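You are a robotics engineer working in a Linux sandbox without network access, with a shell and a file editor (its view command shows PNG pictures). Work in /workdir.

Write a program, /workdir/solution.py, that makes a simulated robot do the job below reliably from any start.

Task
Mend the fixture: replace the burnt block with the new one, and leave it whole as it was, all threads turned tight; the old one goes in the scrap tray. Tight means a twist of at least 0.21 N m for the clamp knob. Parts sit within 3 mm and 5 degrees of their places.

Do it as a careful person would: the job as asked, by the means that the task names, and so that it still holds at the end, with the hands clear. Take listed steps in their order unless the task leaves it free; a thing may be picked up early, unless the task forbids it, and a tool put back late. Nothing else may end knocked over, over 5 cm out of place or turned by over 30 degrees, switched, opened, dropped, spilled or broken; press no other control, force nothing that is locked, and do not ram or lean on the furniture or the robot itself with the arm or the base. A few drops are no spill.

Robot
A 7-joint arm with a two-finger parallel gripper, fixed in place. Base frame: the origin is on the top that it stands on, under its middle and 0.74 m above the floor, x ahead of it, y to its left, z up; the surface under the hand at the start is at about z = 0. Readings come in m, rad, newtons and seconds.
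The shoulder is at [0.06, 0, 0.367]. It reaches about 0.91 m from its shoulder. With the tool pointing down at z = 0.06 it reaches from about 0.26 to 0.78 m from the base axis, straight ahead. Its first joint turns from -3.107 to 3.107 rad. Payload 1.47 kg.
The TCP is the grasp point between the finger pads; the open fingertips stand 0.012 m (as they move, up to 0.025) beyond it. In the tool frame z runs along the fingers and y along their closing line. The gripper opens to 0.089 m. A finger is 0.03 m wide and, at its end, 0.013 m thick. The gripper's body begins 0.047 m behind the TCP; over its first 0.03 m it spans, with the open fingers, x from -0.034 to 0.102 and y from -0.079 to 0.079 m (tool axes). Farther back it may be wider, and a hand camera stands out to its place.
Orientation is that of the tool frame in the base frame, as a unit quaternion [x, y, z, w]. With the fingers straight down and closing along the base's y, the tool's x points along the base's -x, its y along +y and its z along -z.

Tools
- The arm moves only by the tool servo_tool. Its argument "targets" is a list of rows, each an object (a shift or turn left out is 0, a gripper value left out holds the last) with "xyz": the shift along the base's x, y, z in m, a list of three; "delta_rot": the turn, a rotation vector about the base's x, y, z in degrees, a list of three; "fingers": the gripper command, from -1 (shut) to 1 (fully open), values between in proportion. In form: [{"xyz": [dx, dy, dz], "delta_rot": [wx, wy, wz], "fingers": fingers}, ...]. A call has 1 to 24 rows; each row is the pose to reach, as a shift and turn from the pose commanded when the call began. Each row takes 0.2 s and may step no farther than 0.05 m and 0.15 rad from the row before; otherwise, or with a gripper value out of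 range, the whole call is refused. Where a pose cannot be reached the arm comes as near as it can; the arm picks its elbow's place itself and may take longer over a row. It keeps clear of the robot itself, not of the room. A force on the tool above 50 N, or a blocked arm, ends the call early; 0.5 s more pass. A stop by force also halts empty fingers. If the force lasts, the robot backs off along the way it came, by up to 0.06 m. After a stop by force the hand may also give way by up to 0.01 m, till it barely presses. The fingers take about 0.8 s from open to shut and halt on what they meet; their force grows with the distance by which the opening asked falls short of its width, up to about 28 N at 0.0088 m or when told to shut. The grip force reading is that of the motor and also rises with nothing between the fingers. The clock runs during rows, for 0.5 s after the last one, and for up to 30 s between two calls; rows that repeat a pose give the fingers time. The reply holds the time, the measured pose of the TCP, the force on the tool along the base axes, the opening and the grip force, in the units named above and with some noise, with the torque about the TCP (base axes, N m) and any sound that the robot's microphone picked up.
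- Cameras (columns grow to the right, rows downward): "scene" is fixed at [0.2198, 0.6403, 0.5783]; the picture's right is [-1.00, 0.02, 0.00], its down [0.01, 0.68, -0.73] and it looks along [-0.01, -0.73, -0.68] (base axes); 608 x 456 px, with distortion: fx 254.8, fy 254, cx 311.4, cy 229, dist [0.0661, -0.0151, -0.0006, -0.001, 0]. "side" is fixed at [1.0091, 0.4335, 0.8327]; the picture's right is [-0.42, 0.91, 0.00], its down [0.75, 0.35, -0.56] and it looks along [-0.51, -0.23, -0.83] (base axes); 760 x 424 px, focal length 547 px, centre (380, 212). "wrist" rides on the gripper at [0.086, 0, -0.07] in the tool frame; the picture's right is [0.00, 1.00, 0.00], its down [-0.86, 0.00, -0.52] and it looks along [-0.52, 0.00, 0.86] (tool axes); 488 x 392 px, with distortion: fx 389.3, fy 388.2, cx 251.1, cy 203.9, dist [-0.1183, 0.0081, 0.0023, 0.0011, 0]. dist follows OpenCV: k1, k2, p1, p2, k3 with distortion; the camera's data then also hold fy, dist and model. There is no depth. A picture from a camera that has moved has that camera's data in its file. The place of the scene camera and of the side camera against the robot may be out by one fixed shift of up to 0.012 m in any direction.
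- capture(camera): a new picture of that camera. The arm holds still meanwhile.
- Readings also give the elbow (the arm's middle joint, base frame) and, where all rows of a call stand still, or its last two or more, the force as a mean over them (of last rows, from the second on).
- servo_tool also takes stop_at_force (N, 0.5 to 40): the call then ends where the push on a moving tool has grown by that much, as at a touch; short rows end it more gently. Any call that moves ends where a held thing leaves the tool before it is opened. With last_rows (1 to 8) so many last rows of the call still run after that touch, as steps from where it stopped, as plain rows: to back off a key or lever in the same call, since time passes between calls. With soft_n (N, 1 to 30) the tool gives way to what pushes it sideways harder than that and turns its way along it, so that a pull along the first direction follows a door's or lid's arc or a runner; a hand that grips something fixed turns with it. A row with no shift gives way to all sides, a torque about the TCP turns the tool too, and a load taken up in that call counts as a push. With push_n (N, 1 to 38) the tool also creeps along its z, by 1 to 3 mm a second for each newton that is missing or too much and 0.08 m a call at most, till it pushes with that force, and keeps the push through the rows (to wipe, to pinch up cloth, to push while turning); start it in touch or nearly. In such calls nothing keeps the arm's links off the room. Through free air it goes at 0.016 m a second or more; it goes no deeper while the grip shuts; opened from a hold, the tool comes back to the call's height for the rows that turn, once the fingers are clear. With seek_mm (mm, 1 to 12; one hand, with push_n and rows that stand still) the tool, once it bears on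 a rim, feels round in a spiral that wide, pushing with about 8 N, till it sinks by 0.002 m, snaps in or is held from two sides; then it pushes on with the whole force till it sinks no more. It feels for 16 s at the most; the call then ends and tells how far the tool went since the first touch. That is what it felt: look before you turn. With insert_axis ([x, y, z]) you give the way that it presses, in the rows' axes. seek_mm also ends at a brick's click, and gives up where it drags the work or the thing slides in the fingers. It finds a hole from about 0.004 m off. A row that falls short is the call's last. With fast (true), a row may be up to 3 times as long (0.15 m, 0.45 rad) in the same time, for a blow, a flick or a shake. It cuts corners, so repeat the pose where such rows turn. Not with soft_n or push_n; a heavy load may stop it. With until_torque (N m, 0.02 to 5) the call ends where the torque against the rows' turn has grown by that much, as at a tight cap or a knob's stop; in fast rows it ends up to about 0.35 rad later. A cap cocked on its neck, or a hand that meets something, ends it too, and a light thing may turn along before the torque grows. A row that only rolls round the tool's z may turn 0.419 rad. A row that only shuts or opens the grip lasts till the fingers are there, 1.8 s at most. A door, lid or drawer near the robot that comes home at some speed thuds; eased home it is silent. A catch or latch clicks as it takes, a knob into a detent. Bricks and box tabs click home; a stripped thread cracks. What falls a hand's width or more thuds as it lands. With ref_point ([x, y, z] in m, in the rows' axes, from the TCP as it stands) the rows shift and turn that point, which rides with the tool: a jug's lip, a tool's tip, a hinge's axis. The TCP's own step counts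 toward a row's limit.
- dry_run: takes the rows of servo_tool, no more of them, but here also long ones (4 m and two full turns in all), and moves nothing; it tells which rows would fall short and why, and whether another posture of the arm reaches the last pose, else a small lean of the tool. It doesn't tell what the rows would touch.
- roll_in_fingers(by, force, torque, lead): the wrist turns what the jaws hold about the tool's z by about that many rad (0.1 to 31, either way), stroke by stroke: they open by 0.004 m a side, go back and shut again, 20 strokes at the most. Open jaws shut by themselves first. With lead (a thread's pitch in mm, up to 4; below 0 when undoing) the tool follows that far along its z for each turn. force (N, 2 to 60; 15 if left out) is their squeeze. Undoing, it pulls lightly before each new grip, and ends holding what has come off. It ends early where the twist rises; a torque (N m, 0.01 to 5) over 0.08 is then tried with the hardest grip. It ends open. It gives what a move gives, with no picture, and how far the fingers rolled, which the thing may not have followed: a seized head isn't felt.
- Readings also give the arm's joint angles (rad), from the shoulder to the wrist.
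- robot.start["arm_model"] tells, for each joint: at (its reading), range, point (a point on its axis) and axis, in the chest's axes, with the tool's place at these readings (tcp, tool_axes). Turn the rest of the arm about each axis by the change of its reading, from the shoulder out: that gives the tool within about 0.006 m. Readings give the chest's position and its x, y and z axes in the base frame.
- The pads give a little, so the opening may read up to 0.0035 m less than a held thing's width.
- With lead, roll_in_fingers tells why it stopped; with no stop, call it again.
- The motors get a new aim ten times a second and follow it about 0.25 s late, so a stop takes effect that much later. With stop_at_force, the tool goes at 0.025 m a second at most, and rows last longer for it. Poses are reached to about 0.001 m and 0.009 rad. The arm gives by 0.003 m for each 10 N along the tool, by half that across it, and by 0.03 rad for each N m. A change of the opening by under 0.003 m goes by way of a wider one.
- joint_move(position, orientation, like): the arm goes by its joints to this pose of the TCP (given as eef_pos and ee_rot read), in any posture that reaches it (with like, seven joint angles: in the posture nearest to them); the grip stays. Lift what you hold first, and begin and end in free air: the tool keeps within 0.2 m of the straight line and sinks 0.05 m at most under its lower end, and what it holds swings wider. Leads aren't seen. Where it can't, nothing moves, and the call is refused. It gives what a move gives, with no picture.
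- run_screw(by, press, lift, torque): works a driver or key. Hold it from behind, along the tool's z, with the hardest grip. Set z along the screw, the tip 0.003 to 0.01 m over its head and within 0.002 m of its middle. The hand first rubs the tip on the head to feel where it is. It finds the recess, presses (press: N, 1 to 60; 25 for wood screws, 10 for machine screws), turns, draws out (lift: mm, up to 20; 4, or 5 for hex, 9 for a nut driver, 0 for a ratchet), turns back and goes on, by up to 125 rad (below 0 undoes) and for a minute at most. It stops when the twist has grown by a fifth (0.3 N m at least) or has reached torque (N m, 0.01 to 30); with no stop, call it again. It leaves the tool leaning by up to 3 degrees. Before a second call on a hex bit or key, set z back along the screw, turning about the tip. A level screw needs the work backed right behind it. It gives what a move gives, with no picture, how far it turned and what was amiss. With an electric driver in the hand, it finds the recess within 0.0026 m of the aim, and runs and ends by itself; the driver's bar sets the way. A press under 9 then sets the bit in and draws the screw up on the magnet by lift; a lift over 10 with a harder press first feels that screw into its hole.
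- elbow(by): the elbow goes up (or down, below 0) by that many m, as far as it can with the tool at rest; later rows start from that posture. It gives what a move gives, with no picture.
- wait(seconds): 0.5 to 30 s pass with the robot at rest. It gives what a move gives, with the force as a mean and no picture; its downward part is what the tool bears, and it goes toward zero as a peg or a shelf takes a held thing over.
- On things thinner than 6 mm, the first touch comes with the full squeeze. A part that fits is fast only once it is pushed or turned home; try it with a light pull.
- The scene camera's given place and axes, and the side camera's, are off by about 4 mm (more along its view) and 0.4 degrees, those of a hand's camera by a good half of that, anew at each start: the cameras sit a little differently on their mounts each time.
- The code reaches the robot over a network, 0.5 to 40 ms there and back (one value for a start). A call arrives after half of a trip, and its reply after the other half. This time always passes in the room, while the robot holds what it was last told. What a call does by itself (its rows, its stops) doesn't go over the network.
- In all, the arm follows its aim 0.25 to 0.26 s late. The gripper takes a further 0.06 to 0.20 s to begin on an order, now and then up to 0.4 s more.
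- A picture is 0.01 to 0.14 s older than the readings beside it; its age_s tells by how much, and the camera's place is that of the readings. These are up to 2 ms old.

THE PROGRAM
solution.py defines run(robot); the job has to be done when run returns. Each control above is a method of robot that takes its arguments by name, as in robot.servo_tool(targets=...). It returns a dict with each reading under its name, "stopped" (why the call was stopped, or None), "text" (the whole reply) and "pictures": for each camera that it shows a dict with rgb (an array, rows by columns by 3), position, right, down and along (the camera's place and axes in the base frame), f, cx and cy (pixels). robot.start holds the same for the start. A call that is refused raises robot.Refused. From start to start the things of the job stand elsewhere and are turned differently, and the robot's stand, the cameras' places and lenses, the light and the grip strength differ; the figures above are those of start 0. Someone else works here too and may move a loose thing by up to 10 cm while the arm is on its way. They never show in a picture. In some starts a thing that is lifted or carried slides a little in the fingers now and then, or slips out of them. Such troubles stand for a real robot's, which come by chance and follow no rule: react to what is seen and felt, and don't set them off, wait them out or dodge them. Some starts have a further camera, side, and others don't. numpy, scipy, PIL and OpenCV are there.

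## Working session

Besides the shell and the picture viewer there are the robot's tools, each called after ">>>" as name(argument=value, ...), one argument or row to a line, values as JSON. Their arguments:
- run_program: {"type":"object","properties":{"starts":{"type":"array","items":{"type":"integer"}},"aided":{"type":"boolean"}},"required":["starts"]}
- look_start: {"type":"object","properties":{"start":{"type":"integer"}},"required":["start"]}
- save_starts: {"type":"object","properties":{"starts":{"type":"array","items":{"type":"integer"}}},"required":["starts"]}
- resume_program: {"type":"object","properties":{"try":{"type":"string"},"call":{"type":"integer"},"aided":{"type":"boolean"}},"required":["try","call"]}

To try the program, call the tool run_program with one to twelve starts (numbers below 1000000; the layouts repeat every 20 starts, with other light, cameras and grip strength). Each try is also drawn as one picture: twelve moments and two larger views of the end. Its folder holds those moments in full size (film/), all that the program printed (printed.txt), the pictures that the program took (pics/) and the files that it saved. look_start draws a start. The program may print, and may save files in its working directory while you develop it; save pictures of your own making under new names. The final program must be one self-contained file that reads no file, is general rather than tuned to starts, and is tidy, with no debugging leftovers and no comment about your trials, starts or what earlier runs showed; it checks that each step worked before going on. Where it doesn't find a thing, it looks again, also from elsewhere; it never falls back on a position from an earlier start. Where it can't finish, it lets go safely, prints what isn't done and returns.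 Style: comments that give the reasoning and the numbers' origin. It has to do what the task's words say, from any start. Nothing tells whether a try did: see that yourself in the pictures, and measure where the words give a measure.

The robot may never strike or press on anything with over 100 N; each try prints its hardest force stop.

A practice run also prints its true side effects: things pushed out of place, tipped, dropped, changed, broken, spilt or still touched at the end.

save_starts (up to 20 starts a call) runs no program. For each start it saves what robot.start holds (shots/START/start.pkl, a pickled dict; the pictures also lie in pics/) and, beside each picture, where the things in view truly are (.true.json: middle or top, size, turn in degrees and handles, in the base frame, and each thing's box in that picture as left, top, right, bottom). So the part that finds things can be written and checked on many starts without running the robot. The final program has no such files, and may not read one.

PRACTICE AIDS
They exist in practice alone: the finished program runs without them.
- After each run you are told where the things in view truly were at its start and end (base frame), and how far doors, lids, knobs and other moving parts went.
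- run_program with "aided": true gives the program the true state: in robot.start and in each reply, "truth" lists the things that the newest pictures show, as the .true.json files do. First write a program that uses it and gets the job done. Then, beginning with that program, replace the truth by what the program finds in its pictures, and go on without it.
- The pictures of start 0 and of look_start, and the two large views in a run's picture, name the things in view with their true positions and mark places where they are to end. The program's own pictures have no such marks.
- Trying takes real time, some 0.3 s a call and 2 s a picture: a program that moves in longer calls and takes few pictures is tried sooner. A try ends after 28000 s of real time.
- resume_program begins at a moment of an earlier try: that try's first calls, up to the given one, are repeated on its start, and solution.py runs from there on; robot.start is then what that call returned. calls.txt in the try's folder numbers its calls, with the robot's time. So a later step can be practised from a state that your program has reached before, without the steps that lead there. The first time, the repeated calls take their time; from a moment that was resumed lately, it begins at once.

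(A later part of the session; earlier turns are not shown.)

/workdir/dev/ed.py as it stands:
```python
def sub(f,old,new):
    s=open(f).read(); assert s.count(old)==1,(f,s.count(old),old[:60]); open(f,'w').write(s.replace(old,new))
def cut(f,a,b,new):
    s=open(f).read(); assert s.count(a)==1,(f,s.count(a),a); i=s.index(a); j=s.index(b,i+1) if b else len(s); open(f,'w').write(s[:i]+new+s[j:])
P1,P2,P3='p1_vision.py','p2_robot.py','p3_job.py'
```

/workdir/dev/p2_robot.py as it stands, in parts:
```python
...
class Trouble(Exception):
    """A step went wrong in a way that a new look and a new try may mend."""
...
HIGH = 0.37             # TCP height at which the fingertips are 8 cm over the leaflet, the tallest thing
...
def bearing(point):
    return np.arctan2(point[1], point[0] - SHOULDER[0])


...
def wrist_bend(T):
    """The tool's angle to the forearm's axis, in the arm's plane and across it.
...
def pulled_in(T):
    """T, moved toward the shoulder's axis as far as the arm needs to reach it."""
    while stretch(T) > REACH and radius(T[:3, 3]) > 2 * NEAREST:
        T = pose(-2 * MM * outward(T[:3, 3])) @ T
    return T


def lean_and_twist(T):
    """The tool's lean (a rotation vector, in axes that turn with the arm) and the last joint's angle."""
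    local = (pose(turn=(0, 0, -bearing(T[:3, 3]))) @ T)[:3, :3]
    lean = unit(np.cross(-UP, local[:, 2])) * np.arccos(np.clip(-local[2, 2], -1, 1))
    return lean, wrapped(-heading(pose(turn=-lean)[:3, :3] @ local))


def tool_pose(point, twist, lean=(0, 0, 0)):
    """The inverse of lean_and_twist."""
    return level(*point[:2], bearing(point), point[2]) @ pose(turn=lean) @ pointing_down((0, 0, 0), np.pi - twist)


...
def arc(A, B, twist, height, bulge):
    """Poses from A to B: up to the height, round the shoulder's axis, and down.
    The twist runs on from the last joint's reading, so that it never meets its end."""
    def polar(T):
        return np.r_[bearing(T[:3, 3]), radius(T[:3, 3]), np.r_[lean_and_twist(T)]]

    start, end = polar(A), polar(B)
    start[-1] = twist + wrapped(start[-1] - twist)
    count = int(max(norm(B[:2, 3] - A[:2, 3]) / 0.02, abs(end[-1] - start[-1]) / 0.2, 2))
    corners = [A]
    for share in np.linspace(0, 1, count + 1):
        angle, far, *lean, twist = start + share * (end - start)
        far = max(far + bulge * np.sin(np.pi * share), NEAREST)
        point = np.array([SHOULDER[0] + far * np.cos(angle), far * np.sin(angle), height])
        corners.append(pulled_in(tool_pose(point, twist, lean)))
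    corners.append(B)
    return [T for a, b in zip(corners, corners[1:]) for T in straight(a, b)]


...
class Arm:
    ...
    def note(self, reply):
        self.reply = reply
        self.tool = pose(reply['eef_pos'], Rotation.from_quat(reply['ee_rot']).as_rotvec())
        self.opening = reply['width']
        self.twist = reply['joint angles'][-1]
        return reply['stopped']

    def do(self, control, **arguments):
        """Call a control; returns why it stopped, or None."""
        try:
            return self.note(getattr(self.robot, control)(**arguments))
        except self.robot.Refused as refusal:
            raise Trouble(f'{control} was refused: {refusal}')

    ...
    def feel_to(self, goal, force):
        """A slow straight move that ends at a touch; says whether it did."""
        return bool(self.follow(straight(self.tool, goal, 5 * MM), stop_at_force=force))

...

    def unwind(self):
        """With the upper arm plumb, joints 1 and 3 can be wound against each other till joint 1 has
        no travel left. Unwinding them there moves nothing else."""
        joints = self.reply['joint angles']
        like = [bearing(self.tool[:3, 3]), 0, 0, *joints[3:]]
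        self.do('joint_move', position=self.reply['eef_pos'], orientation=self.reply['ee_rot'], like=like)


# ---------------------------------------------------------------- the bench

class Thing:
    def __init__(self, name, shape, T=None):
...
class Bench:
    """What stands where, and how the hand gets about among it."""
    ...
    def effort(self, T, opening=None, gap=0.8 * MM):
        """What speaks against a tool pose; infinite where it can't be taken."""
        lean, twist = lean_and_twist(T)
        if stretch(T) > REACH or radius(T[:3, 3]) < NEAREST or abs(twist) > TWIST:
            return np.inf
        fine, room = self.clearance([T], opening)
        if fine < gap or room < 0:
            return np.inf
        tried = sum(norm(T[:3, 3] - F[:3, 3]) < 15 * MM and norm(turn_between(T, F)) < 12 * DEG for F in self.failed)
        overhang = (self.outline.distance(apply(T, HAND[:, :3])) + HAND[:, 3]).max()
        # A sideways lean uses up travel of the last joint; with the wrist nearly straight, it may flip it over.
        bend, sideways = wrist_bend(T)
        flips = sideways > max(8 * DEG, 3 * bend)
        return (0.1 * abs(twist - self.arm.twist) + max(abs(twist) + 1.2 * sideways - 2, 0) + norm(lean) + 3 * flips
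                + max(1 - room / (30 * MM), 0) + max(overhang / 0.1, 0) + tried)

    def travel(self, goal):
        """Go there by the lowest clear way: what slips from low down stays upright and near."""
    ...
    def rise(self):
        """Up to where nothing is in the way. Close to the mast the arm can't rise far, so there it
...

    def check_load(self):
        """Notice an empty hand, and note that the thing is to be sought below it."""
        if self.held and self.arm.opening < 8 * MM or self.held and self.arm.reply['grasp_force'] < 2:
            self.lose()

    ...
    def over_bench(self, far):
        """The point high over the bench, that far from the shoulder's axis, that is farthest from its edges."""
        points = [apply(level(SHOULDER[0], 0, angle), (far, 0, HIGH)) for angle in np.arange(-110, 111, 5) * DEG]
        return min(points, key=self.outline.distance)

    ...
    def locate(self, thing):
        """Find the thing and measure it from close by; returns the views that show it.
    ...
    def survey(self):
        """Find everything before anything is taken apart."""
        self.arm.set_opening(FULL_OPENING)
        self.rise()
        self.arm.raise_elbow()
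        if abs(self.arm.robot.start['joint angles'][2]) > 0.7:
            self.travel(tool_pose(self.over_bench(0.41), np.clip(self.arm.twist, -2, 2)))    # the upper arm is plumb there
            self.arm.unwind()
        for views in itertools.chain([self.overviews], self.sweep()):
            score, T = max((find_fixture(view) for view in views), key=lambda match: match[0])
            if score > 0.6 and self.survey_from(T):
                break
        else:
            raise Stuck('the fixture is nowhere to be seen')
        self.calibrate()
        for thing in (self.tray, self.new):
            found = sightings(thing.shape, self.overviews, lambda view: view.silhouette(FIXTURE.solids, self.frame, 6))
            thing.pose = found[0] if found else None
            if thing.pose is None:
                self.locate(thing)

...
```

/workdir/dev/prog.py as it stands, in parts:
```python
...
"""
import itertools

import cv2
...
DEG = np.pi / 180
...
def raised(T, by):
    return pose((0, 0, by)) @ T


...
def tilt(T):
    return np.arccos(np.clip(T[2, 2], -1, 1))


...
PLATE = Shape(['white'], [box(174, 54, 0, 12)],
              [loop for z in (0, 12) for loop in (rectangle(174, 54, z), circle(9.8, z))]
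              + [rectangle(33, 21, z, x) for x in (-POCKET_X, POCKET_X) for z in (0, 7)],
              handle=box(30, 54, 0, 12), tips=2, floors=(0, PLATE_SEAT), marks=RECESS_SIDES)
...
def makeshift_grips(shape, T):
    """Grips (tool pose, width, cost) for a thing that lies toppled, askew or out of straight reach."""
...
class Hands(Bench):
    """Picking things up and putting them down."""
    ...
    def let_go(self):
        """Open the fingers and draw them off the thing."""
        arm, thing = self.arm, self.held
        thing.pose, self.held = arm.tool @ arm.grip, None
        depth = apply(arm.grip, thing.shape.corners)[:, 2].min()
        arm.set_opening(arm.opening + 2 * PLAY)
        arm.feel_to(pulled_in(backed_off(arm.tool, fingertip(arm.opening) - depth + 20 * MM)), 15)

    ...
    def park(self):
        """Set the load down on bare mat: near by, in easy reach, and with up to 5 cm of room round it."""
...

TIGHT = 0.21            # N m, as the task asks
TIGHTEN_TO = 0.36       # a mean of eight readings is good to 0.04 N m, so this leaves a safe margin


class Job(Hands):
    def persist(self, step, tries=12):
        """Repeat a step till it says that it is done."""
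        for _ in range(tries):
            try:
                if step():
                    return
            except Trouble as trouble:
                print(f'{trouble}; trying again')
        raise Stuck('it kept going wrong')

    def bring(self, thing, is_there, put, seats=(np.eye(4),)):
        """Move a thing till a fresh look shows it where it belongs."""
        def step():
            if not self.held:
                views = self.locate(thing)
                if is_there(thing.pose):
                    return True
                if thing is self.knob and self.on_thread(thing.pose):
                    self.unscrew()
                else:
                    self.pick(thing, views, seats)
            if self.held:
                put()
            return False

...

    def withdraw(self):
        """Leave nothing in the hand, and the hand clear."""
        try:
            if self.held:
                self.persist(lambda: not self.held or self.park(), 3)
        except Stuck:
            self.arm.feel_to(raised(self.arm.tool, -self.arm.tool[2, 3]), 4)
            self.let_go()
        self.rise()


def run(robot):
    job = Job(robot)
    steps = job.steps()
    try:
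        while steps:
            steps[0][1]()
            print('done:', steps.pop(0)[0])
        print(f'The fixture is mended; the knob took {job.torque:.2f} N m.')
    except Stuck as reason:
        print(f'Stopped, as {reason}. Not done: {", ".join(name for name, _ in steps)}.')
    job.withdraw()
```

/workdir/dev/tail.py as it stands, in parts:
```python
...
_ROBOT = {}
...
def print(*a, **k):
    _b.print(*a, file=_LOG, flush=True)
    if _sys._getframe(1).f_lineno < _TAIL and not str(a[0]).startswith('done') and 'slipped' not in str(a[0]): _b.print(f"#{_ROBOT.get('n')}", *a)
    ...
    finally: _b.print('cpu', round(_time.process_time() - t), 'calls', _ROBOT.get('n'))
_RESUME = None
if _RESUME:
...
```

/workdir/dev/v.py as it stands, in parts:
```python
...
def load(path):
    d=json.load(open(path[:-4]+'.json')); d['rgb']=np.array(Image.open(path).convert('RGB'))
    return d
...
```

```bash
cd /workdir; ls; ls runs | tail -30; python3 -c "
import pickle,glob
f=sorted(glob.glob('shots/*/start.pkl'))[0]
s=pickle.load(open(f,'rb'))
print(s['arm_model'])
print(s.keys())
"; cat dev/ed.py; cat dev/tl.py
```

```text
dev
dev_bak_1
pics
runs
shots
solution.py
start0
016_start16
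016_start17
016_start19
016_start9
017_start1000
017_start1001
017_start1002
017_start1003
017_start1004
017_start1005
018_start40
018_start41
018_start43
018_start44
018_start45
018_start46
020_start43
021_start40
021_start43
021_start47
021_start48
021_start49
021_start50
022_start51
022_start52
022_start53
022_start54
022_start55
022_start56
023_start51
{'at': [0.31625, 0.07645, 0.29461, 2.03628, -0.02583, 1.03219, -2.51816], 'range': [[-3.05433, 3.05433], [-2.02458, 2.05949], [-3.05433, 3.05433], [-0.05236, 3.15905], [-3.05433, 3.05433], [-1.65806, 3.10669], [-3.05433, 3.05433]], 'point': [[0.06, 0.0, 0.0], [0.06, 0.0, 0.0], [0.0813, 0.007, 0.2922], [0.1241, 0.037, 0.2883], [0.3963, 0.2303, 0.1792], [0.3963, 0.2303, 0.1792], [0.458, 0.2746, 0.0822]], 'axis': [[0.0, 0.0, 1.0], [-0.3111, 0.9504, 0.0], [0.0725, 0.0237, 0.9971], [-0.5729, 0.8193, 0.0222], [0.697, 0.5012, -0.5129], [-0.5839, 0.8118, -0.0001], [0.0001, 0.0, -1.0]], 'slides': [False, False, False, False, False, False, False], 'tcp': [0.458, 0.2746, -0.0676], 'tool_axes': [[-1.0, -0.0001, -0.0001], [-0.0001, 1.0, 0.0], [0.0001, 0.0, -1.0]]}
dict_keys(['stopped', 'text', 'clock', 'eef_pos', 'ee_rot', 'force', 'wrist_torque', 'width', 'grasp_force', 'joint angles', 'elbow', 'chest position', 'chest axes', 'pictures', 'arm_model'])
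def sub(f,old,new):
    s=open(f).read(); assert s.count(old)==1,(f,s.count(old),old[:60]); open(f,'w').write(s.replace(old,new))
def cut(f,a,b,new):
    s=open(f).read(); assert s.count(a)==1,(f,s.count(a),a); i=s.index(a); j=s.index(b,i+1) if b else len(s); open(f,'w').write(s[:i]+new+s[j:])
P1,P2,P3='p1_vision.py','p2_robot.py','p3_job.py'
from prog import *
import pickle,time,v as _v
from PIL import Image
def tool_of(r):
    T=np.eye(4); T[:3,:3]=Rotation.from_quat(r['ee_rot']).as_matrix(); T[:3,3]=r['eef_pos']; return T
s0=pickle.load(open('../shots/0/start.pkl','rb'))
mount=inv(tool_of(s0))@camera_pose(s0['pictures']['wrist'])
def W(run,n,w=.089,c=np.eye(4)): return View(_v.load(f'../runs/{run:03d}_start0/pics/{n:03d}_wrist.png'),mount,c,w)
def P(n,w,c): return View(pickle.load(open(f'../runs/005_start0/{n}.pkl','rb'))['pictures']['wrist'],mount,c,w)
def draw(view,items,scale=1.0,crop=None):
    im=cv2.resize(view.rgb,None,fx=scale,fy=scale,interpolation=cv2.INTER_CUBIC)
    for shape,T in items:
        p,*_=shape.edges(view,T)
        for u in view.pixels(apply(T,p)): cv2.circle(im,tuple(int(a) for a in np.round((u+.5)*scale-.5)),int(scale>1.2),(255,0,0),-1)
    if crop:
        c=((view.pixels(apply(T,shape.middle))+.5)*scale).astype(int); im=np.array(Image.fromarray(im).crop((c[0]-crop,c[1]-crop,c[0]+crop,c[1]+crop)))
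    return im
def sheet(ims,cols,out='/tmp/a.png'):
    h=max(i.shape[0] for i in ims);w=max(i.shape[1] for i in ims); A=np.zeros((h*((len(ims)+cols-1)//cols),w*cols,3),np.uint8)
    for k,i in enumerate(ims): A[k//cols*h:k//cols*h+i.shape[0],k%cols*w:k%cols*w+i.shape[1]]=i
    Image.fromarray(A).save(out)
def fmt(T): return f'{np.round(T[:3,3]*1000,1)} yaw {heading(T)/DEG:.1f} tilt {tilt(T)/DEG:.1f}'
def calib(V,F):
    def model(x):
        for v in V: v.pose=v.given@pose(x[6:9],x[9:])
        return nudged(F,x)
    T=fit_edges(FIXTURE,V,model,LYING_FLAT+(3*MM,)*3+(.5*DEG,)*3,reaches=(10,7,5,3,2,2))
    return T,inv(V[0].given)@V[0].pose
import re,json,glob,os
def corr_of(run):
    m=re.search(r'corr \[(.*?)\] \[(.*?)\]',open(f'../runs/{run}/log.txt' if os.path.exists(f'../runs/{run}/log.txt') else f'../runs/{run}/printed.txt').read()); f=lambda s:np.array([float(a) for a in s.split()])
    return pose(f(m[1])*MM,f(m[2])*DEG)
def R(run,n,w=.06): return View(_v.load(f'../runs/{run}/pics/{n:03d}_wrist.png'),mount,corr_of(run),w)
def drawm(view,shape,T,scale=3,crop=220):
    im=cv2.resize(view.rgb,None,fx=scale,fy=scale,interpolation=cv2.INTER_CUBIC)
    p,*_=shape.edges(view,T); q,uv,_,_=edge_matches(shape,view,T,3)
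    good=q[norm(view.pixels(apply(T,q))-uv,axis=1)<1.2] if len(q) else q
    for pts,c in((p,(255,0,0)),(good,(0,255,255))):
        for u in view.pixels(apply(T,pts)): cv2.circle(im,tuple(int(a) for a in np.round((u+.5)*scale-.5)),1,c,-1)
    c=((view.pixels(apply(T,shape.middle))+.5)*scale).astype(int); return np.array(Image.fromarray(im).crop((c[0]-crop,c[1]-crop,c[0]+crop,c[1]+crop)))
def picfile(run,n):
    caps=[int(l.split()[0]) for l in open(f'../runs/{run}/calls.txt') if 'capture' in l]
    fs=[f for f in sorted(glob.glob(f'../runs/{run}/pics/*.png'),key=lambda f:int(os.path.basename(f).split('_')[0])) if not os.path.basename(f).startswith('000')]
    return fs[caps.index(n)]
def R(run,n,w=.06): return View(_v.load(picfile(run,n)),mount,corr_of(run),w)
```

```bash
cd /workdir; ls runs/023*; cat runs/023*/printed.txt | head -60; grep -n " at \[" runs/023*/log.txt | tail -40
```

```text
calls.txt
film
film.png
log.txt
pics
printed.txt
solution.py
#72 the hand did not get to [0.449 0.126 0.047]: it fell short; trying again
#73 the hand did not get to [0.449 0.111 0.047]: it fell short; trying again
#74 the hand did not get to [0.464 0.111 0.047]: it fell short; trying again
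#75 the hand did not get to [0.464 0.126 0.047]: it fell short; trying again
#76 the hand did not get to [0.419 0.111 0.047]: it fell short; trying again
#77 the hand did not get to [0.434 0.111 0.047]: it fell short; trying again
#78 the hand did not get to [0.479 0.111 0.047]: it fell short; trying again
#79 the hand did not get to [0.479 0.127 0.047]: it fell short; trying again
#80 the hand did not get to [0.419 0.097 0.047]: it fell short; trying again
#81 the hand did not get to [0.434 0.097 0.047]: it fell short; trying again
#82 the hand did not get to [0.449 0.097 0.047]: it fell short; trying again
#83 the hand did not get to [0.404 0.097 0.047]: it fell short; trying again
#84 the hand did not get to [0.39  0.137 0.047]: it fell short; trying again
#85 the hand did not get to [0.494 0.112 0.047]: it fell short; trying again
#86 the hand did not get to [0.464 0.097 0.047]: it fell short; trying again
#86 Stopped, as it kept going wrong. Not done: put the knob on and tighten it.
#87 the hand did not get to [0.494 0.127 0.047]: it fell short; trying again
#88 the hand did not get to [0.435 0.152 0.047]: it fell short; trying again
#89 the hand did not get to [0.449 0.127 0.047]: it fell short; trying again
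cpu 473 calls 93
2:   #3 at [0.4503, 0.3163, 0.1375] [-1.792, -0.518, 2.452, 2.087, 0.504, 0.707, 1.213] lack 0.017
6:   #6 at [0.4954, 0.2565, 0.3008] [-1.909, -0.19, 2.398, 1.943, 0.145, 1.065, 1.309] lack 0.003
7:   #9 at [0.496, 0.1167, 0.3683] [-2.035, 0.117, 2.332, 2.009, -0.086, 1.222, 2.423] lack 0.003
8:   #11 at [0.4932, 0.1164, 0.3714] [-1.868, 0.176, 2.19, 2.021, -0.145, 1.222, 0.908] lack 0.005
10:   #14 at [0.4954, 0.1177, 0.3704] [-1.66, 0.23, 2.018, 2.012, -0.222, 1.232, -0.607] lack 0.008
12:   #17 at [0.4933, 0.116, 0.3701] [-1.367, 0.513, 1.866, 1.998, -0.503, 1.335, -1.953] lack 0.035
14:   #20 at [0.4145, 0.2729, 0.137] [-1.663, -0.389, 2.339, 2.307, 0.492, 0.618, -1.923] lack 0.011
18:   #23 at [0.4237, 0.2504, 0.1648] [-1.749, -0.255, 2.358, 2.339, 0.304, 0.641, -0.223] lack 0.003
22:   #25 at [0.4106, 0.1236, 0.1136] [-1.897, -0.237, 2.307, 2.592, 0.435, 0.422, -0.546] lack 0.006
26:   #28 at [0.4858, 0.1827, 0.303] [-2.119, -0.009, 2.524, 2.105, 0.003, 1.035, -0.311] lack -0.001
27:   #30 at [0.454, 0.2422, 0.1132] [-2.129, -0.405, 2.697, 2.262, 0.342, 0.539, -0.555] lack 0.007
31:   #33 at [0.4848, 0.2471, 0.1627] [-2.166, -0.356, 2.681, 2.143, 0.251, 0.695, -1.782] lack 0.001
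35:   #35 at [0.4531, 0.2545, 0.1676] [-1.791, -0.346, 2.358, 2.227, 0.377, 0.7, -0.274] lack 0.007
41:   #39 at [0.4688, 0.2466, 0.0901] [-2.133, -0.511, 2.697, 2.192, 0.438, 0.524, -0.267] lack 0.008
47:   #49 at [0.4215, 0.2494, 0.1121] [-2.044, -0.354, 2.674, 2.351, 0.34, 0.499, -0.314] lack -0.0
50:   #51 at [0.4055, 0.115, 0.0591] [-2.321, -0.377, 2.756, 2.581, 0.611, 0.25, -0.806] lack 0.005
56:   #58 at [0.4014, 0.1065, 0.1051] [-2.169, -0.185, 2.529, 2.649, 0.304, 0.354, -1.002] lack 0.005
60:   #61 at [0.3962, 0.1187, 0.1168] [-1.943, -0.154, 2.334, 2.658, 0.3, 0.387, 0.318] lack 0.002
65:   #64 at [0.4393, 0.1071, 0.0551] [-2.478, -0.784, 2.592, 1.925, 0.628, 1.236, -0.042] lack 0.016
```

```bash
cd /workdir; sed -n 60,100p runs/023*/log.txt | cut -c1-420; cat > /tmp/j.py <<'E'
import re,glob,numpy as np
for f in sorted(glob.glob('runs/*/log.txt')):
    J=[eval(m) for m in re.findall(r' at \[.*?\] (\[.*?\]) lack',open(f).read())]
    if J:
        J=np.array(J); print(f.split('/')[1],len(J),'j1',J[:,0].min(),J[:,0].max(),'j3',J[:,2].min(),J[:,2].max(),'j5',J[:,4].min(),J[:,4].max(),'j6',J[:,5].min(),J[:,5].max(),'j7',J[:,6].min(),J[:,6].max(), 'first j3', J[0,2])
E
python3 /tmp/j.py | tail -40
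```

```text
   #61 at [0.3962, 0.1187, 0.1168] [-1.943, -0.154, 2.334, 2.658, 0.3, 0.387, 0.318] lack 0.002
      like 0.92 edges 0.92 colour 0.93
 #62 recognise1 knob 0.92 [406.5, 116.0, 30.0] yaw 9.2 tilt 180.0 ERR [0.5, -0.0, 0.0] dyaw 28.2 truetilt 180
 #62 recognise2 knob 0.99 [406.4, 116.2, 30.0] yaw 10.1 tilt 180.0 ERR [0.4, 0.2, -0.0] dyaw 29.1 truetilt 180
   #63 t=705.7 servo_tool {} [0.3962, 0.1186, 0.1168] j7 0.32 force: [0.7, 0.8, -0.5] | mean force: [0.0, 0.11, -0.03] | wrist_torque: [-0.03, -0.01, 0.0] | width: 0.051 | grasp_force: 0.0
   #64 at [0.4393, 0.1071, 0.0551] [-2.478, -0.784, 2.592, 1.925, 0.628, 1.236, -0.042] lack 0.016
   #65 t=709.5 elbow {'by': 0.01850151977155212} [0.4393, 0.1075, 0.0551] j7 0.09 force: [0.3, -0.9, 0.4] | wrist_torque: [0.05, 0.0, -0.02] | width: 0.051 | grasp_force: 0.1
      like 0.90 edges 0.90 colour 0.91
 #66 close_on knob [406.3, 116.2, 29.4] yaw 10.1 tilt 180.0 ERR [0.3, 0.2, -0.6] dyaw 29.1 truetilt 180 lean [18. 30. -0.] twist 0.55 w 0.032
   #69 settled [-0.2  0.2  0. ] [-0.2  0.1  0.1]
   #70 t=714.9 servo_tool {} [0.4218, 0.1127, 0.0308] j7 -0.06 force: [0.6, 0.3, 0.3] | mean force: [0.13, 0.11, 0.03] | wrist_torque: [0.04, 0.0, 0.03] | width: 0.0313 | grasp_force: 28.1
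   #72 t=735.7 servo_tool {} [0.4477, 0.1249, 0.0665] j7 -2.08 force: [-0.4, -0.5, -0.1] | wrist_torque: [0.03, 0.0, 0.0] | width: 0.0313 | grasp_force: 28.0 | out of reach, approached as far as the arm can: row 15 (row 15: joint 5 at its end (1 is at the shoulder); short by 0.002 m and 0.087 rad)
the hand did not get to [0.449 0.126 0.047]: it fell short; trying again
   #73 t=754.4 servo_tool {} [0.4478, 0.1238, 0.0651] j7 -1.93 force: [0.6, 0.5, -1.1] | wrist_torque: [0.01, -0.03, 0.01] | width: 0.0313 | grasp_force: 27.6 | out of reach, approached as far as the arm can: row 1 (row 1: joint 5 at its end (1 is at the shoulder); short by 0.023 m and 0.087 rad)
the hand did not get to [0.449 0.111 0.047]: it fell short; trying again
   #74 t=773.1 servo_tool {} [0.4488, 0.1229, 0.0636] j7 -1.75 force: [-0.6, 0.2, -0.4] | wrist_torque: [0.0, 0.01, 0.0] | width: 0.0313 | grasp_force: 27.7 | out of reach, approached as far as the arm can: row 1 (row 1: joint 5 at its end (1 is at the shoulder); short by 0.024 m and 0.087 rad)
the hand did not get to [0.464 0.111 0.047]: it fell short; trying again
   #75 t=793.0 servo_tool {} [0.4501, 0.1233, 0.0625] j7 -1.60 force: [0.5, 0.7, 0.1] | wrist_torque: [-0.01, 0.0, 0.0] | width: 0.0313 | grasp_force: 28.4 | out of reach, approached as far as the arm can: row 1 (row 1: joint 5 at its end (1 is at the shoulder); short by 0.022 m and 0.07 rad)
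the hand did not get to [0.464 0.126 0.047]: it fell short; trying again
   #76 t=811.1 servo_tool {} [0.4485, 0.1219, 0.0612] j7 -1.30 force: [1.7, -0.3, -0.3] | wrist_torque: [-0.02, -0.03, -0.01] | width: 0.0305 | grasp_force: 28.3 | out of reach, approached as far as the arm can: row 1 (row 1: joint 5 at its end (1 is at the shoulder); short by 0.016 m and 0.035 rad)
the hand did not get to [0.419 0.111 0.047]: it fell short; trying again
   #77 t=828.4 servo_tool {} [0.4484, 0.122, 0.061] j7 -1.30 force: [0.4, -0.6, 0.4] | wrist_torque: [-0.02, -0.03, -0.02] | width: 0.0305 | grasp_force: 28.4 | out of reach, approached as far as the arm can: row 1 (row 1: joint 5 at its end (1 is at the shoulder); short by 0.023 m and 0.07 rad)
the hand did not get to [0.434 0.111 0.047]: it fell short; trying again
   #78 t=847.6 servo_tool {} [0.4503, 0.1217, 0.0609] j7 -1.15 force: [0.4, -0.8, -0.1] | wrist_torque: [-0.02, 0.04, -0.01] | width: 0.0305 | grasp_force: 28.4 | out of reach, approached as far as the arm can: row 1 (row 1: the arm would meet the robot's body; short by 0.015 m and 0.035 rad)
the hand did not get to [0.479 0.111 0.047]: it fell short; trying again
   #79 t=868.0 servo_tool {} [0.4515, 0.1218, 0.0607] j7 -1.12 force: [-0.5, -0.6, -0.1] | wrist_torque: [-0.01, 0.01, 0.02] | width: 0.0305 | grasp_force: 27.6 | out of reach, approached as far as the arm can: row 1 (row 1: the arm would meet the robot's body; short by 0.015 m and 0.035 rad)
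the hand did not get to [0.479 0.127 0.047]: it fell short; trying again
   #80 t=888.5 servo_tool {} [0.4514, 0.1219, 0.0607] j7 -1.13 force: [0.1, 0.5, -1.1] | wrist_torque: [-0.01, -0.01, -0.02] | width: 0.0305 | grasp_force: 27.8 | out of reach, approached as far as the arm can: row 1 (row 1: the arm would meet the robot's body; short by 0.023 m and 0.035 rad)
the hand did not get to [0.419 0.097 0.047]: it fell short; trying again
   #81 t=913.5 servo_tool {} [0.4514, 0.1219, 0.0607] j7 -1.13 force: [-0.6, 0.5, -0.5] | wrist_torque: [-0.03, 0.01, 0.02] | width: 0.0305 | grasp_force: 27.8 | out of reach, approached as far as the arm can: row 1 (row 1: the arm would meet the robot's body; short by 0.016 m and 0.035 rad)
the hand did not get to [0.434 0.097 0.047]: it fell short; trying again
   #82 t=940.4 servo_tool {} [0.4514, 0.1219, 0.0607] j7 -1.13 force: [0.1, 0.1, 0.0] | wrist_torque: [-0.01, -0.01, 0.02] | width: 0.0305 | grasp_force: 28.0 | out of reach, approached as far as the arm can: row 1 (row 1: joint 5 at its end (1 is at the shoulder); short by 0.029 m and 0.07 rad)
the hand did not get to [0.449 0.097 0.047]: it fell short; trying again
   #83 t=962.4 servo_tool {} [0.4514, 0.1219, 0.0607] j7 -1.13 force: [0.5, 1.0, 0.3] | wrist_torque: [0.01, 0.01, 0.0] | width: 0.0304 | grasp_force: 28.2 | out of reach, approached as far as the arm can: row 1 (row 1: the arm would meet the robot's body; short by 0.03 m and 0.035 rad)
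the hand did not get to [0.404 0.097 0.047]: it fell short; trying again
   #84 t=990.5 servo_tool {} [0.4514, 0.1219, 0.0607] j7 -1.13 force: [0.5, 0.2, 0.1] | wrist_torque: [-0.03, 0.03, 0.0] | width: 0.0304 | grasp_force: 27.8 | out of reach, approached as far as the arm can: row 1 (row 1: joint 5 at its end (1 is at the shoulder); short by 0.021 m and 0.087 rad)
the hand did not get to [0.39  0.137 0.047]: it fell short; trying again
   #85 t=1019.9 servo_tool {} [0.4528, 0.121, 0.061] j7 -1.08 force: [-0.2, -0.3, -0.2] | wrist_torque: [0.0, 0.0, 0.02] | width: 0.0304 | grasp_force: 27.9 | out of reach, approached as far as the arm can: row 1 (row 1: the arm would meet the robot's body; short by 0.021 m and 0.035 rad)
the hand did not get to [0.494 0.112 0.047]: it fell short; trying again
   #86 t=1050.6 servo_tool {} [0.4527, 0.121, 0.0609] j7 -1.08 force: [-1.0, 0.4, -0.4] | wrist_torque: [-0.01, 0.0, -0.01] | width: 0.0304 | grasp_force: 27.6 | out of reach, approached as far as the arm can: row 1 (row 1: the arm would meet the robot's body; short by 0.015 m and 0.035 rad)
the hand did not get to [0.464 0.097 0.047]: it fell short; trying again
014_start7 56 j1 -1.607 -0.6 j3 -0.702 0.457 j5 -0.271 0.696 j6 0.288 1.312 j7 -2.313 2.4 first j3 0.176
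014_start8 58 j1 -3.023 0.178 j3 -0.721 0.96 j5 -0.75 1.578 j6 0.045 1.236 j7 -2.89 2.524 first j3 0.056
015_start10 47 j1 -0.37 1.325 j3 -0.75 0.887 j5 -0.489 0.328 j6 -0.066 1.246 j7 -2.34 2.361 first j3 0.105
015_start11 49 j1 -0.309 1.742 j3 -0.784 0.885 j5 -0.501 0.524 j6 0.222 1.248 j7 -2.506 2.361 first j3 0.154
015_start12 46 j1 -0.691 1.342 j3 -0.901 1.047 j5 -0.742 0.382 j6 0.19 1.227 j7 -2.649 2.342 first j3 0.408
015_start4 50 j1 0.506 1.852 j3 -0.496 0.709 j5 -0.728 0.325 j6 0.003 1.25 j7 -2.368 2.316 first j3 0.101
015_start8 52 j1 -1.372 0.168 j3 -0.705 0.656 j5 -0.618 1.363 j6 0.054 1.244 j7 -2.34 2.374 first j3 0.056
015_start9 19 j1 0.361 1.229 j3 0.031 0.873 j5 -0.592 0.08 j6 0.389 1.267 j7 -2.379 2.423 first j3 0.099
016_start13 53 j1 -0.143 1.203 j3 -0.639 0.681 j5 -0.637 0.478 j6 0.173 1.236 j7 -2.491 2.354 first j3 0.119
016_start14 52 j1 -1.733 -0.565 j3 -0.667 0.567 j5 -0.353 0.494 j6 -0.239 1.306 j7 -2.251 2.37 first j3 -0.134
016_start15 46 j1 -0.328 1.326 j3 -0.754 0.845 j5 -0.782 0.339 j6 0.105 1.271 j7 -2.688 2.381 first j3 0.101
016_start16 48 j1 -1.463 0.175 j3 -0.714 0.677 j5 -0.627 0.436 j6 0.091 1.274 j7 -2.347 2.372 first j3 0.063
016_start17 49 j1 -1.894 -0.614 j3 -0.66 0.806 j5 -0.377 0.487 j6 0.218 1.321 j7 -2.176 2.384 first j3 0.052
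016_start19 52 j1 -1.183 2.66 j3 -2.26 1.395 j5 -0.771 0.874 j6 0.216 1.66 j7 -2.232 2.368 first j3 -2.051
016_start9 47 j1 0.346 2.011 j3 -0.73 0.887 j5 -0.661 0.351 j6 0.159 1.267 j7 -2.377 2.426 first j3 0.099
017_start1000 48 j1 -0.408 1.04 j3 -0.686 0.719 j5 -0.658 0.38 j6 0.14 1.236 j7 -2.368 2.356 first j3 0.127
017_start1001 50 j1 0.497 1.555 j3 -0.361 0.717 j5 -0.522 0.213 j6 0.168 1.258 j7 -2.365 2.327 first j3 0.106
017_start1002 48 j1 -0.049 1.131 j3 -0.468 0.56 j5 -0.621 0.316 j6 0.019 1.258 j7 -2.522 2.302 first j3 0.124
017_start1003 47 j1 0.162 2.005 j3 -0.721 1.079 j5 -0.747 0.314 j6 0.335 1.22 j7 -2.709 2.443 first j3 0.086
017_start1004 49 j1 0.471 1.705 j3 -0.377 0.749 j5 -0.723 0.25 j6 0.002 1.26 j7 -2.365 2.309 first j3 0.11
017_start1005 46 j1 -1.911 1.096 j3 -2.552 0.62 j5 -0.958 0.555 j6 0.086 1.236 j7 -2.361 2.353 first j3 -0.056
018_start40 49 j1 -0.419 0.906 j3 -0.276 0.726 j5 -0.391 0.061 j6 0.443 1.237 j7 -2.365 2.346 first j3 0.106
018_start41 66 j1 -0.347 1.543 j3 -0.443 1.023 j5 -0.525 0.949 j6 0.033 1.337 j7 -2.529 2.314 first j3 0.131
018_start43 3 j1 1.862 1.88 j3 0.133 0.15 j5 -0.017 -0.016 j6 1.084 1.131 j7 -1.122 -1.122 first j3 0.133
018_start44 75 j1 0.508 1.726 j3 -1.119 0.703 j5 -0.531 0.182 j6 -0.003 1.33 j7 -2.388 2.327 first j3 -1.119
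018_start45 57 j1 -1.916 -0.466 j3 -1.04 0.628 j5 -0.949 0.682 j6 0.072 1.241 j7 -2.356 2.36 first j3 0.08
018_start46 65 j1 -0.367 1.281 j3 -0.782 0.796 j5 -0.6 0.428 j6 0.197 1.229 j7 -2.923 2.374 first j3 0.131
021_start40 57 j1 -0.394 1.117 j3 -0.653 0.702 j5 -0.389 0.38 j6 -1.204 1.237 j7 -2.361 2.353 first j3 0.106
021_start43 72 j1 0.326 2.337 j3 -1.421 0.906 j5 -2.555 0.382 j6 -1.379 1.22 j7 -2.335 2.904 first j3 0.051
021_start47 67 j1 -1.67 -0.597 j3 -0.677 0.339 j5 -0.26 0.494 j6 0.286 1.29 j7 -2.3 2.34 first j3 -0.042
021_start48 64 j1 -1.222 0.265 j3 -0.695 0.677 j5 -0.644 1.255 j6 0.045 1.241 j7 -2.346 2.714 first j3 0.661
021_start49 58 j1 0.347 2.028 j3 -0.738 0.885 j5 -0.49 0.326 j6 -0.023 1.251 j7 -2.327 2.361 first j3 0.073
021_start50 56 j1 -0.522 1.379 j3 -1.421 0.829 j5 -2.609 0.14 j6 -1.367 1.229 j7 -2.354 2.974 first j3 0.108
022_start51 80 j1 -0.323 2.634 j3 -2.382 0.895 j5 -0.623 0.829 j6 -1.63 1.606 j7 -2.826 2.407 first j3 -2.044
022_start52 60 j1 -0.66 1.613 j3 -1.056 1.018 j5 -0.553 0.466 j6 -0.792 1.367 j7 -2.419 2.332 first j3 -1.056
022_start53 61 j1 -0.187 1.417 j3 -0.808 0.724 j5 -0.684 0.41 j6 -1.047 1.346 j7 -2.574 2.393 first j3 -0.808
022_start54 68 j1 -2.133 -0.454 j3 -0.67 0.665 j5 -0.386 0.489 j6 -0.059 1.314 j7 -2.25 2.443 first j3 0.082
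022_start55 70 j1 -0.604 1.501 j3 -1.03 0.918 j5 -0.492 0.857 j6 -1.55 1.368 j7 -2.468 2.36 first j3 -1.03
022_start56 72 j1 -1.257 0.157 j3 -0.689 0.716 j5 -0.398 0.595 j6 -1.447 1.578 j7 -2.349 2.365 first j3 0.093
023_start51 19 j1 -2.478 -1.367 j3 1.866 2.756 j5 -0.503 0.628 j6 0.25 1.335 j7 -1.953 2.423 first j3 2.452
```

```bash
cd /workdir; cp -r dev dev_bak_2; cd dev; cat > /tmp/e1.py <<'E'
from ed import *
sub(P2,"""        self.twist = reply['joint angles'][-1]
""","""        self.joints = reply['joint angles']
        self.twist = self.joints[-1]
""")
cut(P2,"    def unwind(self):","\n\n# ---------------------------------------------------------------- the bench",'''    def swing(self, T, like):
        """Go to T by the joints, in the posture nearest to these angles."""
        orientation = Rotation.from_matrix(T[:3, :3]).as_quat()
        self.do('joint_move', position=T[:3, 3].tolist(), orientation=orientation.tolist(), like=np.array(like).tolist())
''')
sub(P2,"""        flips = sideways > max(8 * DEG, 3 * bend)
        return (0.1 * abs(twist - self.arm.twist) + max(abs(twist) + 1.2 * sideways - 2, 0) + norm(lean) + 3 * flips
""","""        flips = sideways > max(8 * DEG, 3 * bend) or bend < 0 and norm(lean) > 15 * DEG
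        return (0.1 * abs(twist - self.arm.twist) + max(abs(twist) + 1.2 * sideways - 2, 0) + norm(lean) + 1.5 * flips
""")
sub(P2,"""    corners = [A]
    for share in np.linspace(0, 1, count + 1):
        angle, far, *lean, twist = start + share * (end - start)
""","""    straightens = wrist_bend(A)[0] * wrist_bend(B)[0] < 0      # with a sideways lean the wrist would flip there
    corners = [A]
    for share in np.linspace(0, 1, count + 1):
        angle, far, *lean, twist = start + share * (end - start)
        if straightens:
            lean[0] = np.interp(share, (0, 0.3, 0.7, 1), (start[2], 0, 0, end[2]))
""")
sub(P2,"""    def check_load(self):
""",'''    def unwind(self, limit):
        """Joints 5 and 7, or 1 and 3, can get wound against each other till one has no travel left.
        Straight moves don't undo that; a move by the joints, high over the bench, does."""
        arm = self.arm
        twist = np.clip(lean_and_twist(arm.tool)[1], -2, 2)
        if abs(arm.joints[4]) > max(limit, 2):
            self.rise()
            if arm.tool[2, 3] < HIGH - 0.1:
                raise Trouble('the arm can not rise')
            arm.swing(pulled_in(tool_pose(arm.tool[:3, 3], twist)), [*arm.joints[:4], 0, 1, twist])
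            self.check_load()
        if abs(arm.joints[2]) > limit:
            self.travel(tool_pose(self.over_bench(0.41), twist))     # the upper arm is plumb there: nothing else moves
            arm.swing(arm.tool, [bearing(arm.tool[:3, 3]), 0, 0, *arm.joints[3:]])

    def check_load(self):
''')
sub(P2,"""        if abs(self.arm.robot.start['joint angles'][2]) > 0.7:
            self.travel(tool_pose(self.over_bench(0.41), np.clip(self.arm.twist, -2, 2)))    # the upper arm is plumb there
            self.arm.unwind()
""","""        self.unwind(0.7)
""")
sub(P3,"""            try:
                if step():
""","""            try:
                if self.frame is not None:
                    self.unwind(2.9 if self.held else 2)    # the joints end at 3.05 rad; a load goes high only if it must
                if step():
""")
E
python3 - < /tmp/e1.py; grep -n "j3\|unwind\|joint_move" ../runs/022_start5[1-5]/log.txt | head; for s in 51 52 53 55; do grep -m4 " at \[" ../runs/022_start$s/log.txt; done; grep -m5 " at \[" ../runs/018_start44/log.txt;  grep -m8 " at \[" ../runs/016_start19/log.txt
```

```text
../runs/022_start51/log.txt:6:   #6 t=12.8 joint_move {'position': [0.4449, 0.1391, 0.371], 'orientation': [-0.679, 0.734, -0.001, -0.001], 'like': [np.float64(0.34678783185236794), 0, 0, 2.149, 0.175, 1.232, 1.847]} [0.4444, 0.139, 0.3711] j7 2.01 force: [0.0, 0.9, -0.3] | wrist_torque: [-0.03, 0.0, -0.03] | width: 0.0889 | grasp_force: 0.0
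../runs/022_start52/log.txt:5:   #5 t=7.1 joint_move {'position': [0.375, 0.2633, 0.37], 'orientation': [0.22, 0.976, -0.001, 0.001], 'like': [np.float64(0.6962352343799514), 0, 0, 2.15, -0.129, 1.22, -1.892]} [0.3753, 0.2633, 0.3695] j7 -2.00 force: [0.2, -0.7, 0.0] | wrist_torque: [-0.01, -0.03, 0.01] | width: 0.0887 | grasp_force: 0.1
../runs/022_start53/log.txt:5:   #5 t=6.9 joint_move {'position': [0.4576, 0.1045, 0.3699], 'orientation': [0.425, 0.905, -0.002, -0.001], 'like': [np.float64(0.25701419028709327), 0, 0, 2.147, 0.005, 1.215, -2.012]} [0.4575, 0.1045, 0.3699] j7 -2.01 force: [0.1, 0.2, 0.7] | wrist_torque: [0.0, 0.01, 0.02] | width: 0.0886 | grasp_force: 0.1
../runs/022_start55/log.txt:5:   #5 t=8.3 joint_move {'position': [0.3239, 0.3136, 0.3694], 'orientation': [0.135, 0.991, -0.001, 0.0], 'like': [np.float64(0.871247241440547), 0, 0, 2.152, -0.038, 1.215, -1.967]} [0.3242, 0.3133, 0.3693] j7 -2.00 force: [-0.2, -0.5, -0.4] | wrist_torque: [-0.02, 0.01, 0.01] | width: 0.0889 | grasp_force: 0.1
   #2 at [0.4622, -0.0092, 0.3692] [1.536, 0.974, -2.044, 2.108, 0.829, 1.606, 2.407] lack 0.112
   #4 at [0.4449, 0.1391, 0.3711] [2.634, 0.323, -2.382, 2.145, 0.232, 1.244, 1.798] lack 0.005
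   #7 at [0.4281, 0.2438, 0.3702] [0.457, -0.124, 0.122, 2.053, 0.014, 1.206, 2.332] lack 0.001
   #9 at [0.4244, 0.2485, 0.369] [0.527, -0.12, 0.07, 2.053, 0.005, 1.208, 0.794] lack 0.002
   #2 at [0.4456, 0.1205, 0.3708] [1.613, -0.616, -1.056, 2.14, -0.539, 1.367, -2.374] lack 0.046
   #4 at [0.375, 0.2633, 0.37] [1.236, -0.255, -0.487, 2.15, -0.129, 1.22, -1.892] lack 0.002
   #6 at [0.4334, 0.1582, 0.3699] [0.579, -0.243, -0.162, 2.169, -0.038, 1.211, -2.318] lack -0.0
   #8 at [0.4342, 0.1576, 0.3707] [0.408, -0.234, -0.012, 2.161, 0.003, 1.22, -0.794] lack 0.002
   #2 at [0.4219, 0.112, 0.3699] [1.269, -0.511, -0.808, 2.236, -0.377, 1.297, -2.505] lack 0.023
   #4 at [0.4576, 0.1045, 0.3699] [0.225, -0.218, 0.03, 2.147, 0.005, 1.215, -2.012] lack 0.001
   #6 at [0.4621, 0.2498, 0.369] [0.391, -0.009, 0.166, 1.93, 0.002, 1.223, -2.356] lack 0.0
   #8 at [0.4617, 0.2516, 0.3702] [0.379, -0.009, 0.182, 1.925, 0.0, 1.227, -0.784] lack 0.002
   #2 at [0.4512, 0.099, 0.37] [1.501, -0.567, -1.03, 2.149, -0.492, 1.339, -2.468] lack 0.034
   #4 at [0.3239, 0.3136, 0.3694] [1.051, -0.225, -0.162, 2.152, -0.038, 1.215, -1.967] lack 0.002
   #6 at [0.4417, 0.2262, 0.3704] [0.721, -0.112, -0.178, 2.037, -0.021, 1.216, -2.34] lack 0.001
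   #8 at [0.4421, 0.2262, 0.3701] [0.621, -0.11, -0.084, 2.037, -0.009, 1.215, -0.777] lack 0.001
   #2 at [0.4504, 0.158, 0.37] [1.726, -0.529, -1.119, 2.091, -0.487, 1.33, -2.347] lack 0.034
   #4 at [0.1305, 0.4036, 0.3705] [1.335, -0.225, 0.059, 2.152, 0.009, 1.215, -2.0] lack -0.003
   #6 at [0.2508, 0.4823, 0.3695] [1.22, 0.141, -0.026, 1.745, 0.002, 1.257, -2.358] lack -0.002
   #8 at [0.2494, 0.4807, 0.3704] [1.253, 0.133, -0.061, 1.756, 0.005, 1.251, -0.792] lack -0.002
   #10 at [0.2502, 0.4827, 0.3703] [1.405, 0.147, -0.225, 1.742, 0.035, 1.26, 0.763] lack 0.003
   #2 at [0.463, -0.0108, 0.37] [1.489, 1.038, -2.051, 2.096, 0.874, 1.66, 2.368] lack 0.125
   #5 at [0.4149, 0.205, 0.3698] [2.66, 0.374, -2.26, 2.143, 0.298, 1.258, 1.747] lack 0.011
   #8 at [0.43, 0.0982, 0.3694] [0.342, -0.314, -0.077, 2.238, -0.017, 1.222, 2.367] lack 0.0
   #10 at [0.4298, 0.0981, 0.3705] [0.52, -0.332, -0.23, 2.241, -0.077, 1.218, 0.862] lack -0.0
   #12 at [0.4303, 0.0983, 0.3695] [0.763, -0.351, -0.442, 2.234, -0.154, 1.232, -0.649] lack 0.004
   #15 at [0.4301, 0.0984, 0.3695] [0.826, -0.367, -0.496, 2.239, -0.176, 1.232, -2.199] lack 0.004
   #18 at [0.4191, 0.1509, 0.1701] [0.761, 0.024, -0.361, 2.529, 0.01, 0.592, -2.232] lack 0.002
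   #20 at [0.4204, 0.1498, 0.1697] [0.747, 0.026, -0.351, 2.529, 0.016, 0.586, -0.674] lack 0.002
```

```bash
cd /workdir/dev; cat > /tmp/e2.py <<'E'
from ed import *
sub(P3,"""                if self.frame is not None:
                    self.unwind(2.9 if self.held else 2)    # the joints end at 3.05 rad; a load goes high only if it must
""","")
sub(P3,"""        def step():
            if not self.held:
""","""        def step():
            self.unwind(2.9 if self.held else 2)        # the joints end at 3.05 rad; a load goes high only if it must
            if not self.held:
""")
cut(P3,"    def withdraw(self):",None,'''    def withdraw(self):
        """Leave nothing in the hand, and the hand clear."""
        for _ in range(3):
            with contextlib.suppress(Trouble):
                if self.held:
                    self.park()
        with contextlib.suppress(Trouble):
            if self.held:               # no bare mat can be reached: set it down on whatever is below
                self.arm.feel_to(raised(self.arm.tool, -self.arm.tool[2, 3]), 4)
                self.let_go()
            self.rise()


def run(robot):
    job = Job(robot)
    steps = job.steps()
    try:
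        while steps:
            steps[0][1]()
            print('done:', steps.pop(0)[0])
        print(f'The fixture is mended; the knob took {job.torque:.2f} N m.')
    except Exception as reason:         # Stuck, or anything unforeseen: either way the hand must still let go
        print(f'Stopped: {reason}. Not done: {", ".join(name for name, _ in steps)}.')
    job.withdraw()
''')
sub(P1,"import itertools\n","import contextlib\nimport itertools\n")
sub(P3,"""TIGHT = 0.21            # N m, as the task asks
TIGHTEN_TO = 0.36       # a mean of eight readings is good to 0.04 N m, so this leaves a safe margin
""","""TIGHTEN_TO = 0.36       # N m; the task asks for 0.21, and a mean of eight readings is good to 0.04
""")
E
python3 - < /tmp/e2.py
python3 - <<'E'
s=open('/workdir/dev/tail.py').read()
s=s[:s.index('_RESUME = None')]
s+='''_TEST = None
if _TEST == 'flip':
    _lift = Hands.lift
    def _flip(self, j5):
        arm = self.arm; self.rise()
        self.travel(tool_pose(self.over_bench(0.45), 1.0))
        j = arm.joints
        arm.swing(tool_pose(arm.tool[:3, 3], 1.0, (0.15 * np.sign(j5), 0, 0)), [*j[:4], j5, -1.2, j[6] - np.pi])
        print('  flipped', arm.joints)
    def _lift2(self):
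        _lift(self)
        if self.held is self.burnt and not _ROBOT.get('f1'):
            _ROBOT['f1'] = 1; _flip(self, 2.95); self.arm.joints[4] = 2.95; raise Trouble('test flip held')
    Hands.lift = _lift2
    _survey = Bench.survey
    def _survey2(self):
        _survey(self); _flip(self, -2.8)
    Bench.survey = _survey2
if _TEST == 'upend':        # turn the plate over with two quarter turns, as a fall might
    _put = Job.put_in_seat
    def _put2(self, thing, seat, stages):
        if thing is self.plate:
            up = PLATE.upended
            for k in range(2):
                views = self.locate(thing)
                T = thing.pose
                best = None
                for tool, width, cost in makeshift_grips(PLATE, T):
                    pass
        _put(self, thing, seat, stages)
'''
s=s[:s.index("if _TEST == 'upend'")]
open('/workdir/dev/tail.py','w').write(s)
E
cat > mk.sh <<'E'
cd /workdir/dev
cat p1_vision.py p2_robot.py p3_job.py > prog.py
if [ "$1" = final ]; then cp prog.py ../solution.py; else cat prog.py tail.py | sed "s/^_INJECT = 0.0/_INJECT = ${1:-0.0}/; s/^_TEST = None/_TEST = '${2:-}'/" > ../solution.py; fi
python3 -c "import ast;ast.parse(open('/workdir/solution.py').read())"; wc -l ../solution.py
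E
bash mk.sh 0.0 flip; python3 -m pyflakes prog.py 2>&1 | head
```

```text
1731 ../solution.py
python3.13: No module named pyflakes
```

```bash
cd /workdir/dev; cat >> tail.py <<'E'
if _TEST in ('flip', 'upend'):
    _wrong = wrong_face
    def wrong_face(shape, views, T):
        if _ROBOT.get('lie') and shape is PLATE and abs(T[2, 2]) > 0.7:
            return _wrong(shape, views, T @ shape.upended)
        return _wrong(shape, views, T)
    _put = Job.put_in_seat
    def _put2(self, thing, seat, stages):
        if thing is self.plate:
            _ROBOT['lie'] = True; thing.pose = thing.pose @ PLATE.upended
            self.bring(thing, lambda T: tilt(T) < 10 * DEG, self.park)
            _ROBOT['lie'] = False; print('  lie ends')
        _put(self, thing, seat, stages)
    Job.put_in_seat = _put2
E
bash mk.sh 0.0 flip
```

```text
1745 ../solution.py
```

>>> run_program(
  starts=[60,61,62],
  aided=true,
)

```text
start 60: the program ran to its end; ended at 1050 s after 403 calls; force stops 0; side effects: none; picture: runs/024_start60/film.png
truly, at the start (base frame, m): block middle [0.572, 0.15, 0.026], turned -180.0 degrees; block middle [0.756, 0.249, 0.01], turned -113.0 degrees; guide plate middle [0.52, 0.15, 0.036], turned -180.0 degrees; clamp knob middle [0.52, 0.15, 0.057], turned -180.0 degrees; burnt block middle [0.468, 0.15, 0.026], turned -180.0 degrees; scrap top [0.251, 0.218, 0.004], turned -174.0 degrees; scrap tray middle [0.251, 0.218, 0.014], turned -174.0 degrees
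truly, at the end (base frame, m): block middle [0.572, 0.15, 0.026], turned 180.0 degrees; block middle [0.468, 0.15, 0.026], turned 180.0 degrees; guide plate middle [0.519, 0.15, 0.036], turned -1.0 degrees; clamp knob middle [0.52, 0.15, 0.057], turned 40.0 degrees; burnt block middle [0.249, 0.22, 0.014], turned -173.0 degrees; scrap top [0.251, 0.218, 0.004], turned -174.0 degrees; fixture leaflet middle [0.517, -0.14, 0.133], turned 171.0 degrees; exchange stand middle [0.738, 0.086, 0.005], turned -160.0 degrees
#115 joint_move was refused: it found no way there; nothing moved; trying again
#401 The fixture is mended; the knob took 0.36 N m.
cpu 158 calls 402

start 61: the program ran to its end; ended at 71 s after 56 calls; force stops 0; side effects: none; picture: runs/024_start61/film.png
truly, at the start (base frame, m): block middle [0.25, 0.428, 0.026], turned 90.0 degrees; block middle [0.278, 0.274, 0.013], turned 7.0 degrees; guide plate middle [0.25, 0.48, 0.036], turned 90.0 degrees; clamp knob middle [0.25, 0.48, 0.057], turned 90.0 degrees; burnt block middle [0.25, 0.532, 0.026], turned 90.0 degrees; scrap top [0.24, 0.752, 0.004], turned 103.0 degrees; fixture leaflet middle [-0.019, 0.557, 0.133], turned 99.0 degrees; exchange stand middle [0.339, 0.253, 0.005], turned 90.0 degrees
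truly, at the end (base frame, m): block middle [0.25, 0.428, 0.026], turned 90.0 degrees; block middle [0.278, 0.274, 0.013], turned 7.0 degrees; guide plate middle [0.25, 0.48, 0.036], turned 90.0 degrees; clamp knob middle [0.25, 0.48, 0.057], turned 90.0 degrees; burnt block middle [0.25, 0.532, 0.026], turned 90.0 degrees; scrap top [0.24, 0.752, 0.004], turned 103.0 degrees; fixture leaflet middle [-0.019, 0.557, 0.133], turned 99.0 degrees
#24 joint_move was refused: it found no way there; nothing moved; trying again
#25 joint_move was refused: it found no way there; nothing moved; trying again
#26 joint_move was refused: it found no way there; nothing moved; trying again
#27 joint_move was refused: it found no way there; nothing moved; trying again
#28 joint_move was refused: it found no way there; nothing moved; trying again
#29 joint_move was refused: it found no way there; nothing moved; trying again
#30 joint_move was refused: it found no way there; nothing moved; trying again
#31 joint_move was refused: it found no way there; nothing moved; trying again
#32 joint_move was refused: it found no way there; nothing moved; trying again
#33 joint_move was refused: it found no way there; nothing moved; trying again
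#34 joint_move was refused: it found no way there; nothing moved; trying again
#35 joint_move was refused: it found no way there; nothing moved; trying again
#36 joint_move was refused: it found no way there; nothing moved; trying again
#37 joint_move was refused: it found no way there; nothing moved; trying again
#38 joint_move was refused: it found no way there; nothing moved; trying again
#39 joint_move was refused: it found no way there; nothing moved; trying again
#39 Stopped: it kept going wrong. Not done: take the knob off, take the plate off, scrap the burnt block, fit the new block, check the other block, put the plate on, put the knob on and tighten it.
cpu 10 calls 40

start 62: the program ran to its end; ended at 930 s after 391 calls; force stops 0; side effects: none; picture: runs/024_start62/film.png
truly, at the start (base frame, m): block middle [0.572, 0.25, 0.026], turned -180.0 degrees; block middle [0.537, 0.164, 0.01], turned 9.0 degrees; guide plate middle [0.52, 0.25, 0.036], turned -180.0 degrees; clamp knob middle [0.52, 0.25, 0.057], turned -180.0 degrees; burnt block middle [0.468, 0.25, 0.026], turned -180.0 degrees; scrap top [0.297, 0.347, 0.004], turned -159.0 degrees; fixture leaflet middle [0.598, -0.009, 0.133], turned 172.0 degrees; exchange stand middle [0.732, 0.196, 0.005], turned 147.0 degrees
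truly, at the end (base frame, m): block middle [0.572, 0.25, 0.026], turned -180.0 degrees; block middle [0.468, 0.25, 0.026], turned 0.0 degrees; guide plate middle [0.316, 0.191, 0.087], turned 151.0 degrees; clamp knob middle [0.495, 0.369, 0.015], turned 149.0 degrees; burnt block middle [0.296, 0.346, 0.014], turned 21.0 degrees; scrap top [0.297, 0.347, 0.004], turned -159.0 degrees; scrap tray middle [0.297, 0.347, 0.014], turned -159.0 degrees
#109 joint_move was refused: it found no way there; nothing moved; trying again
#389 Stopped: the guide plate is nowhere to be seen. Not done: put the plate on, put the knob on and tighten it.
cpu 193 calls 390
```

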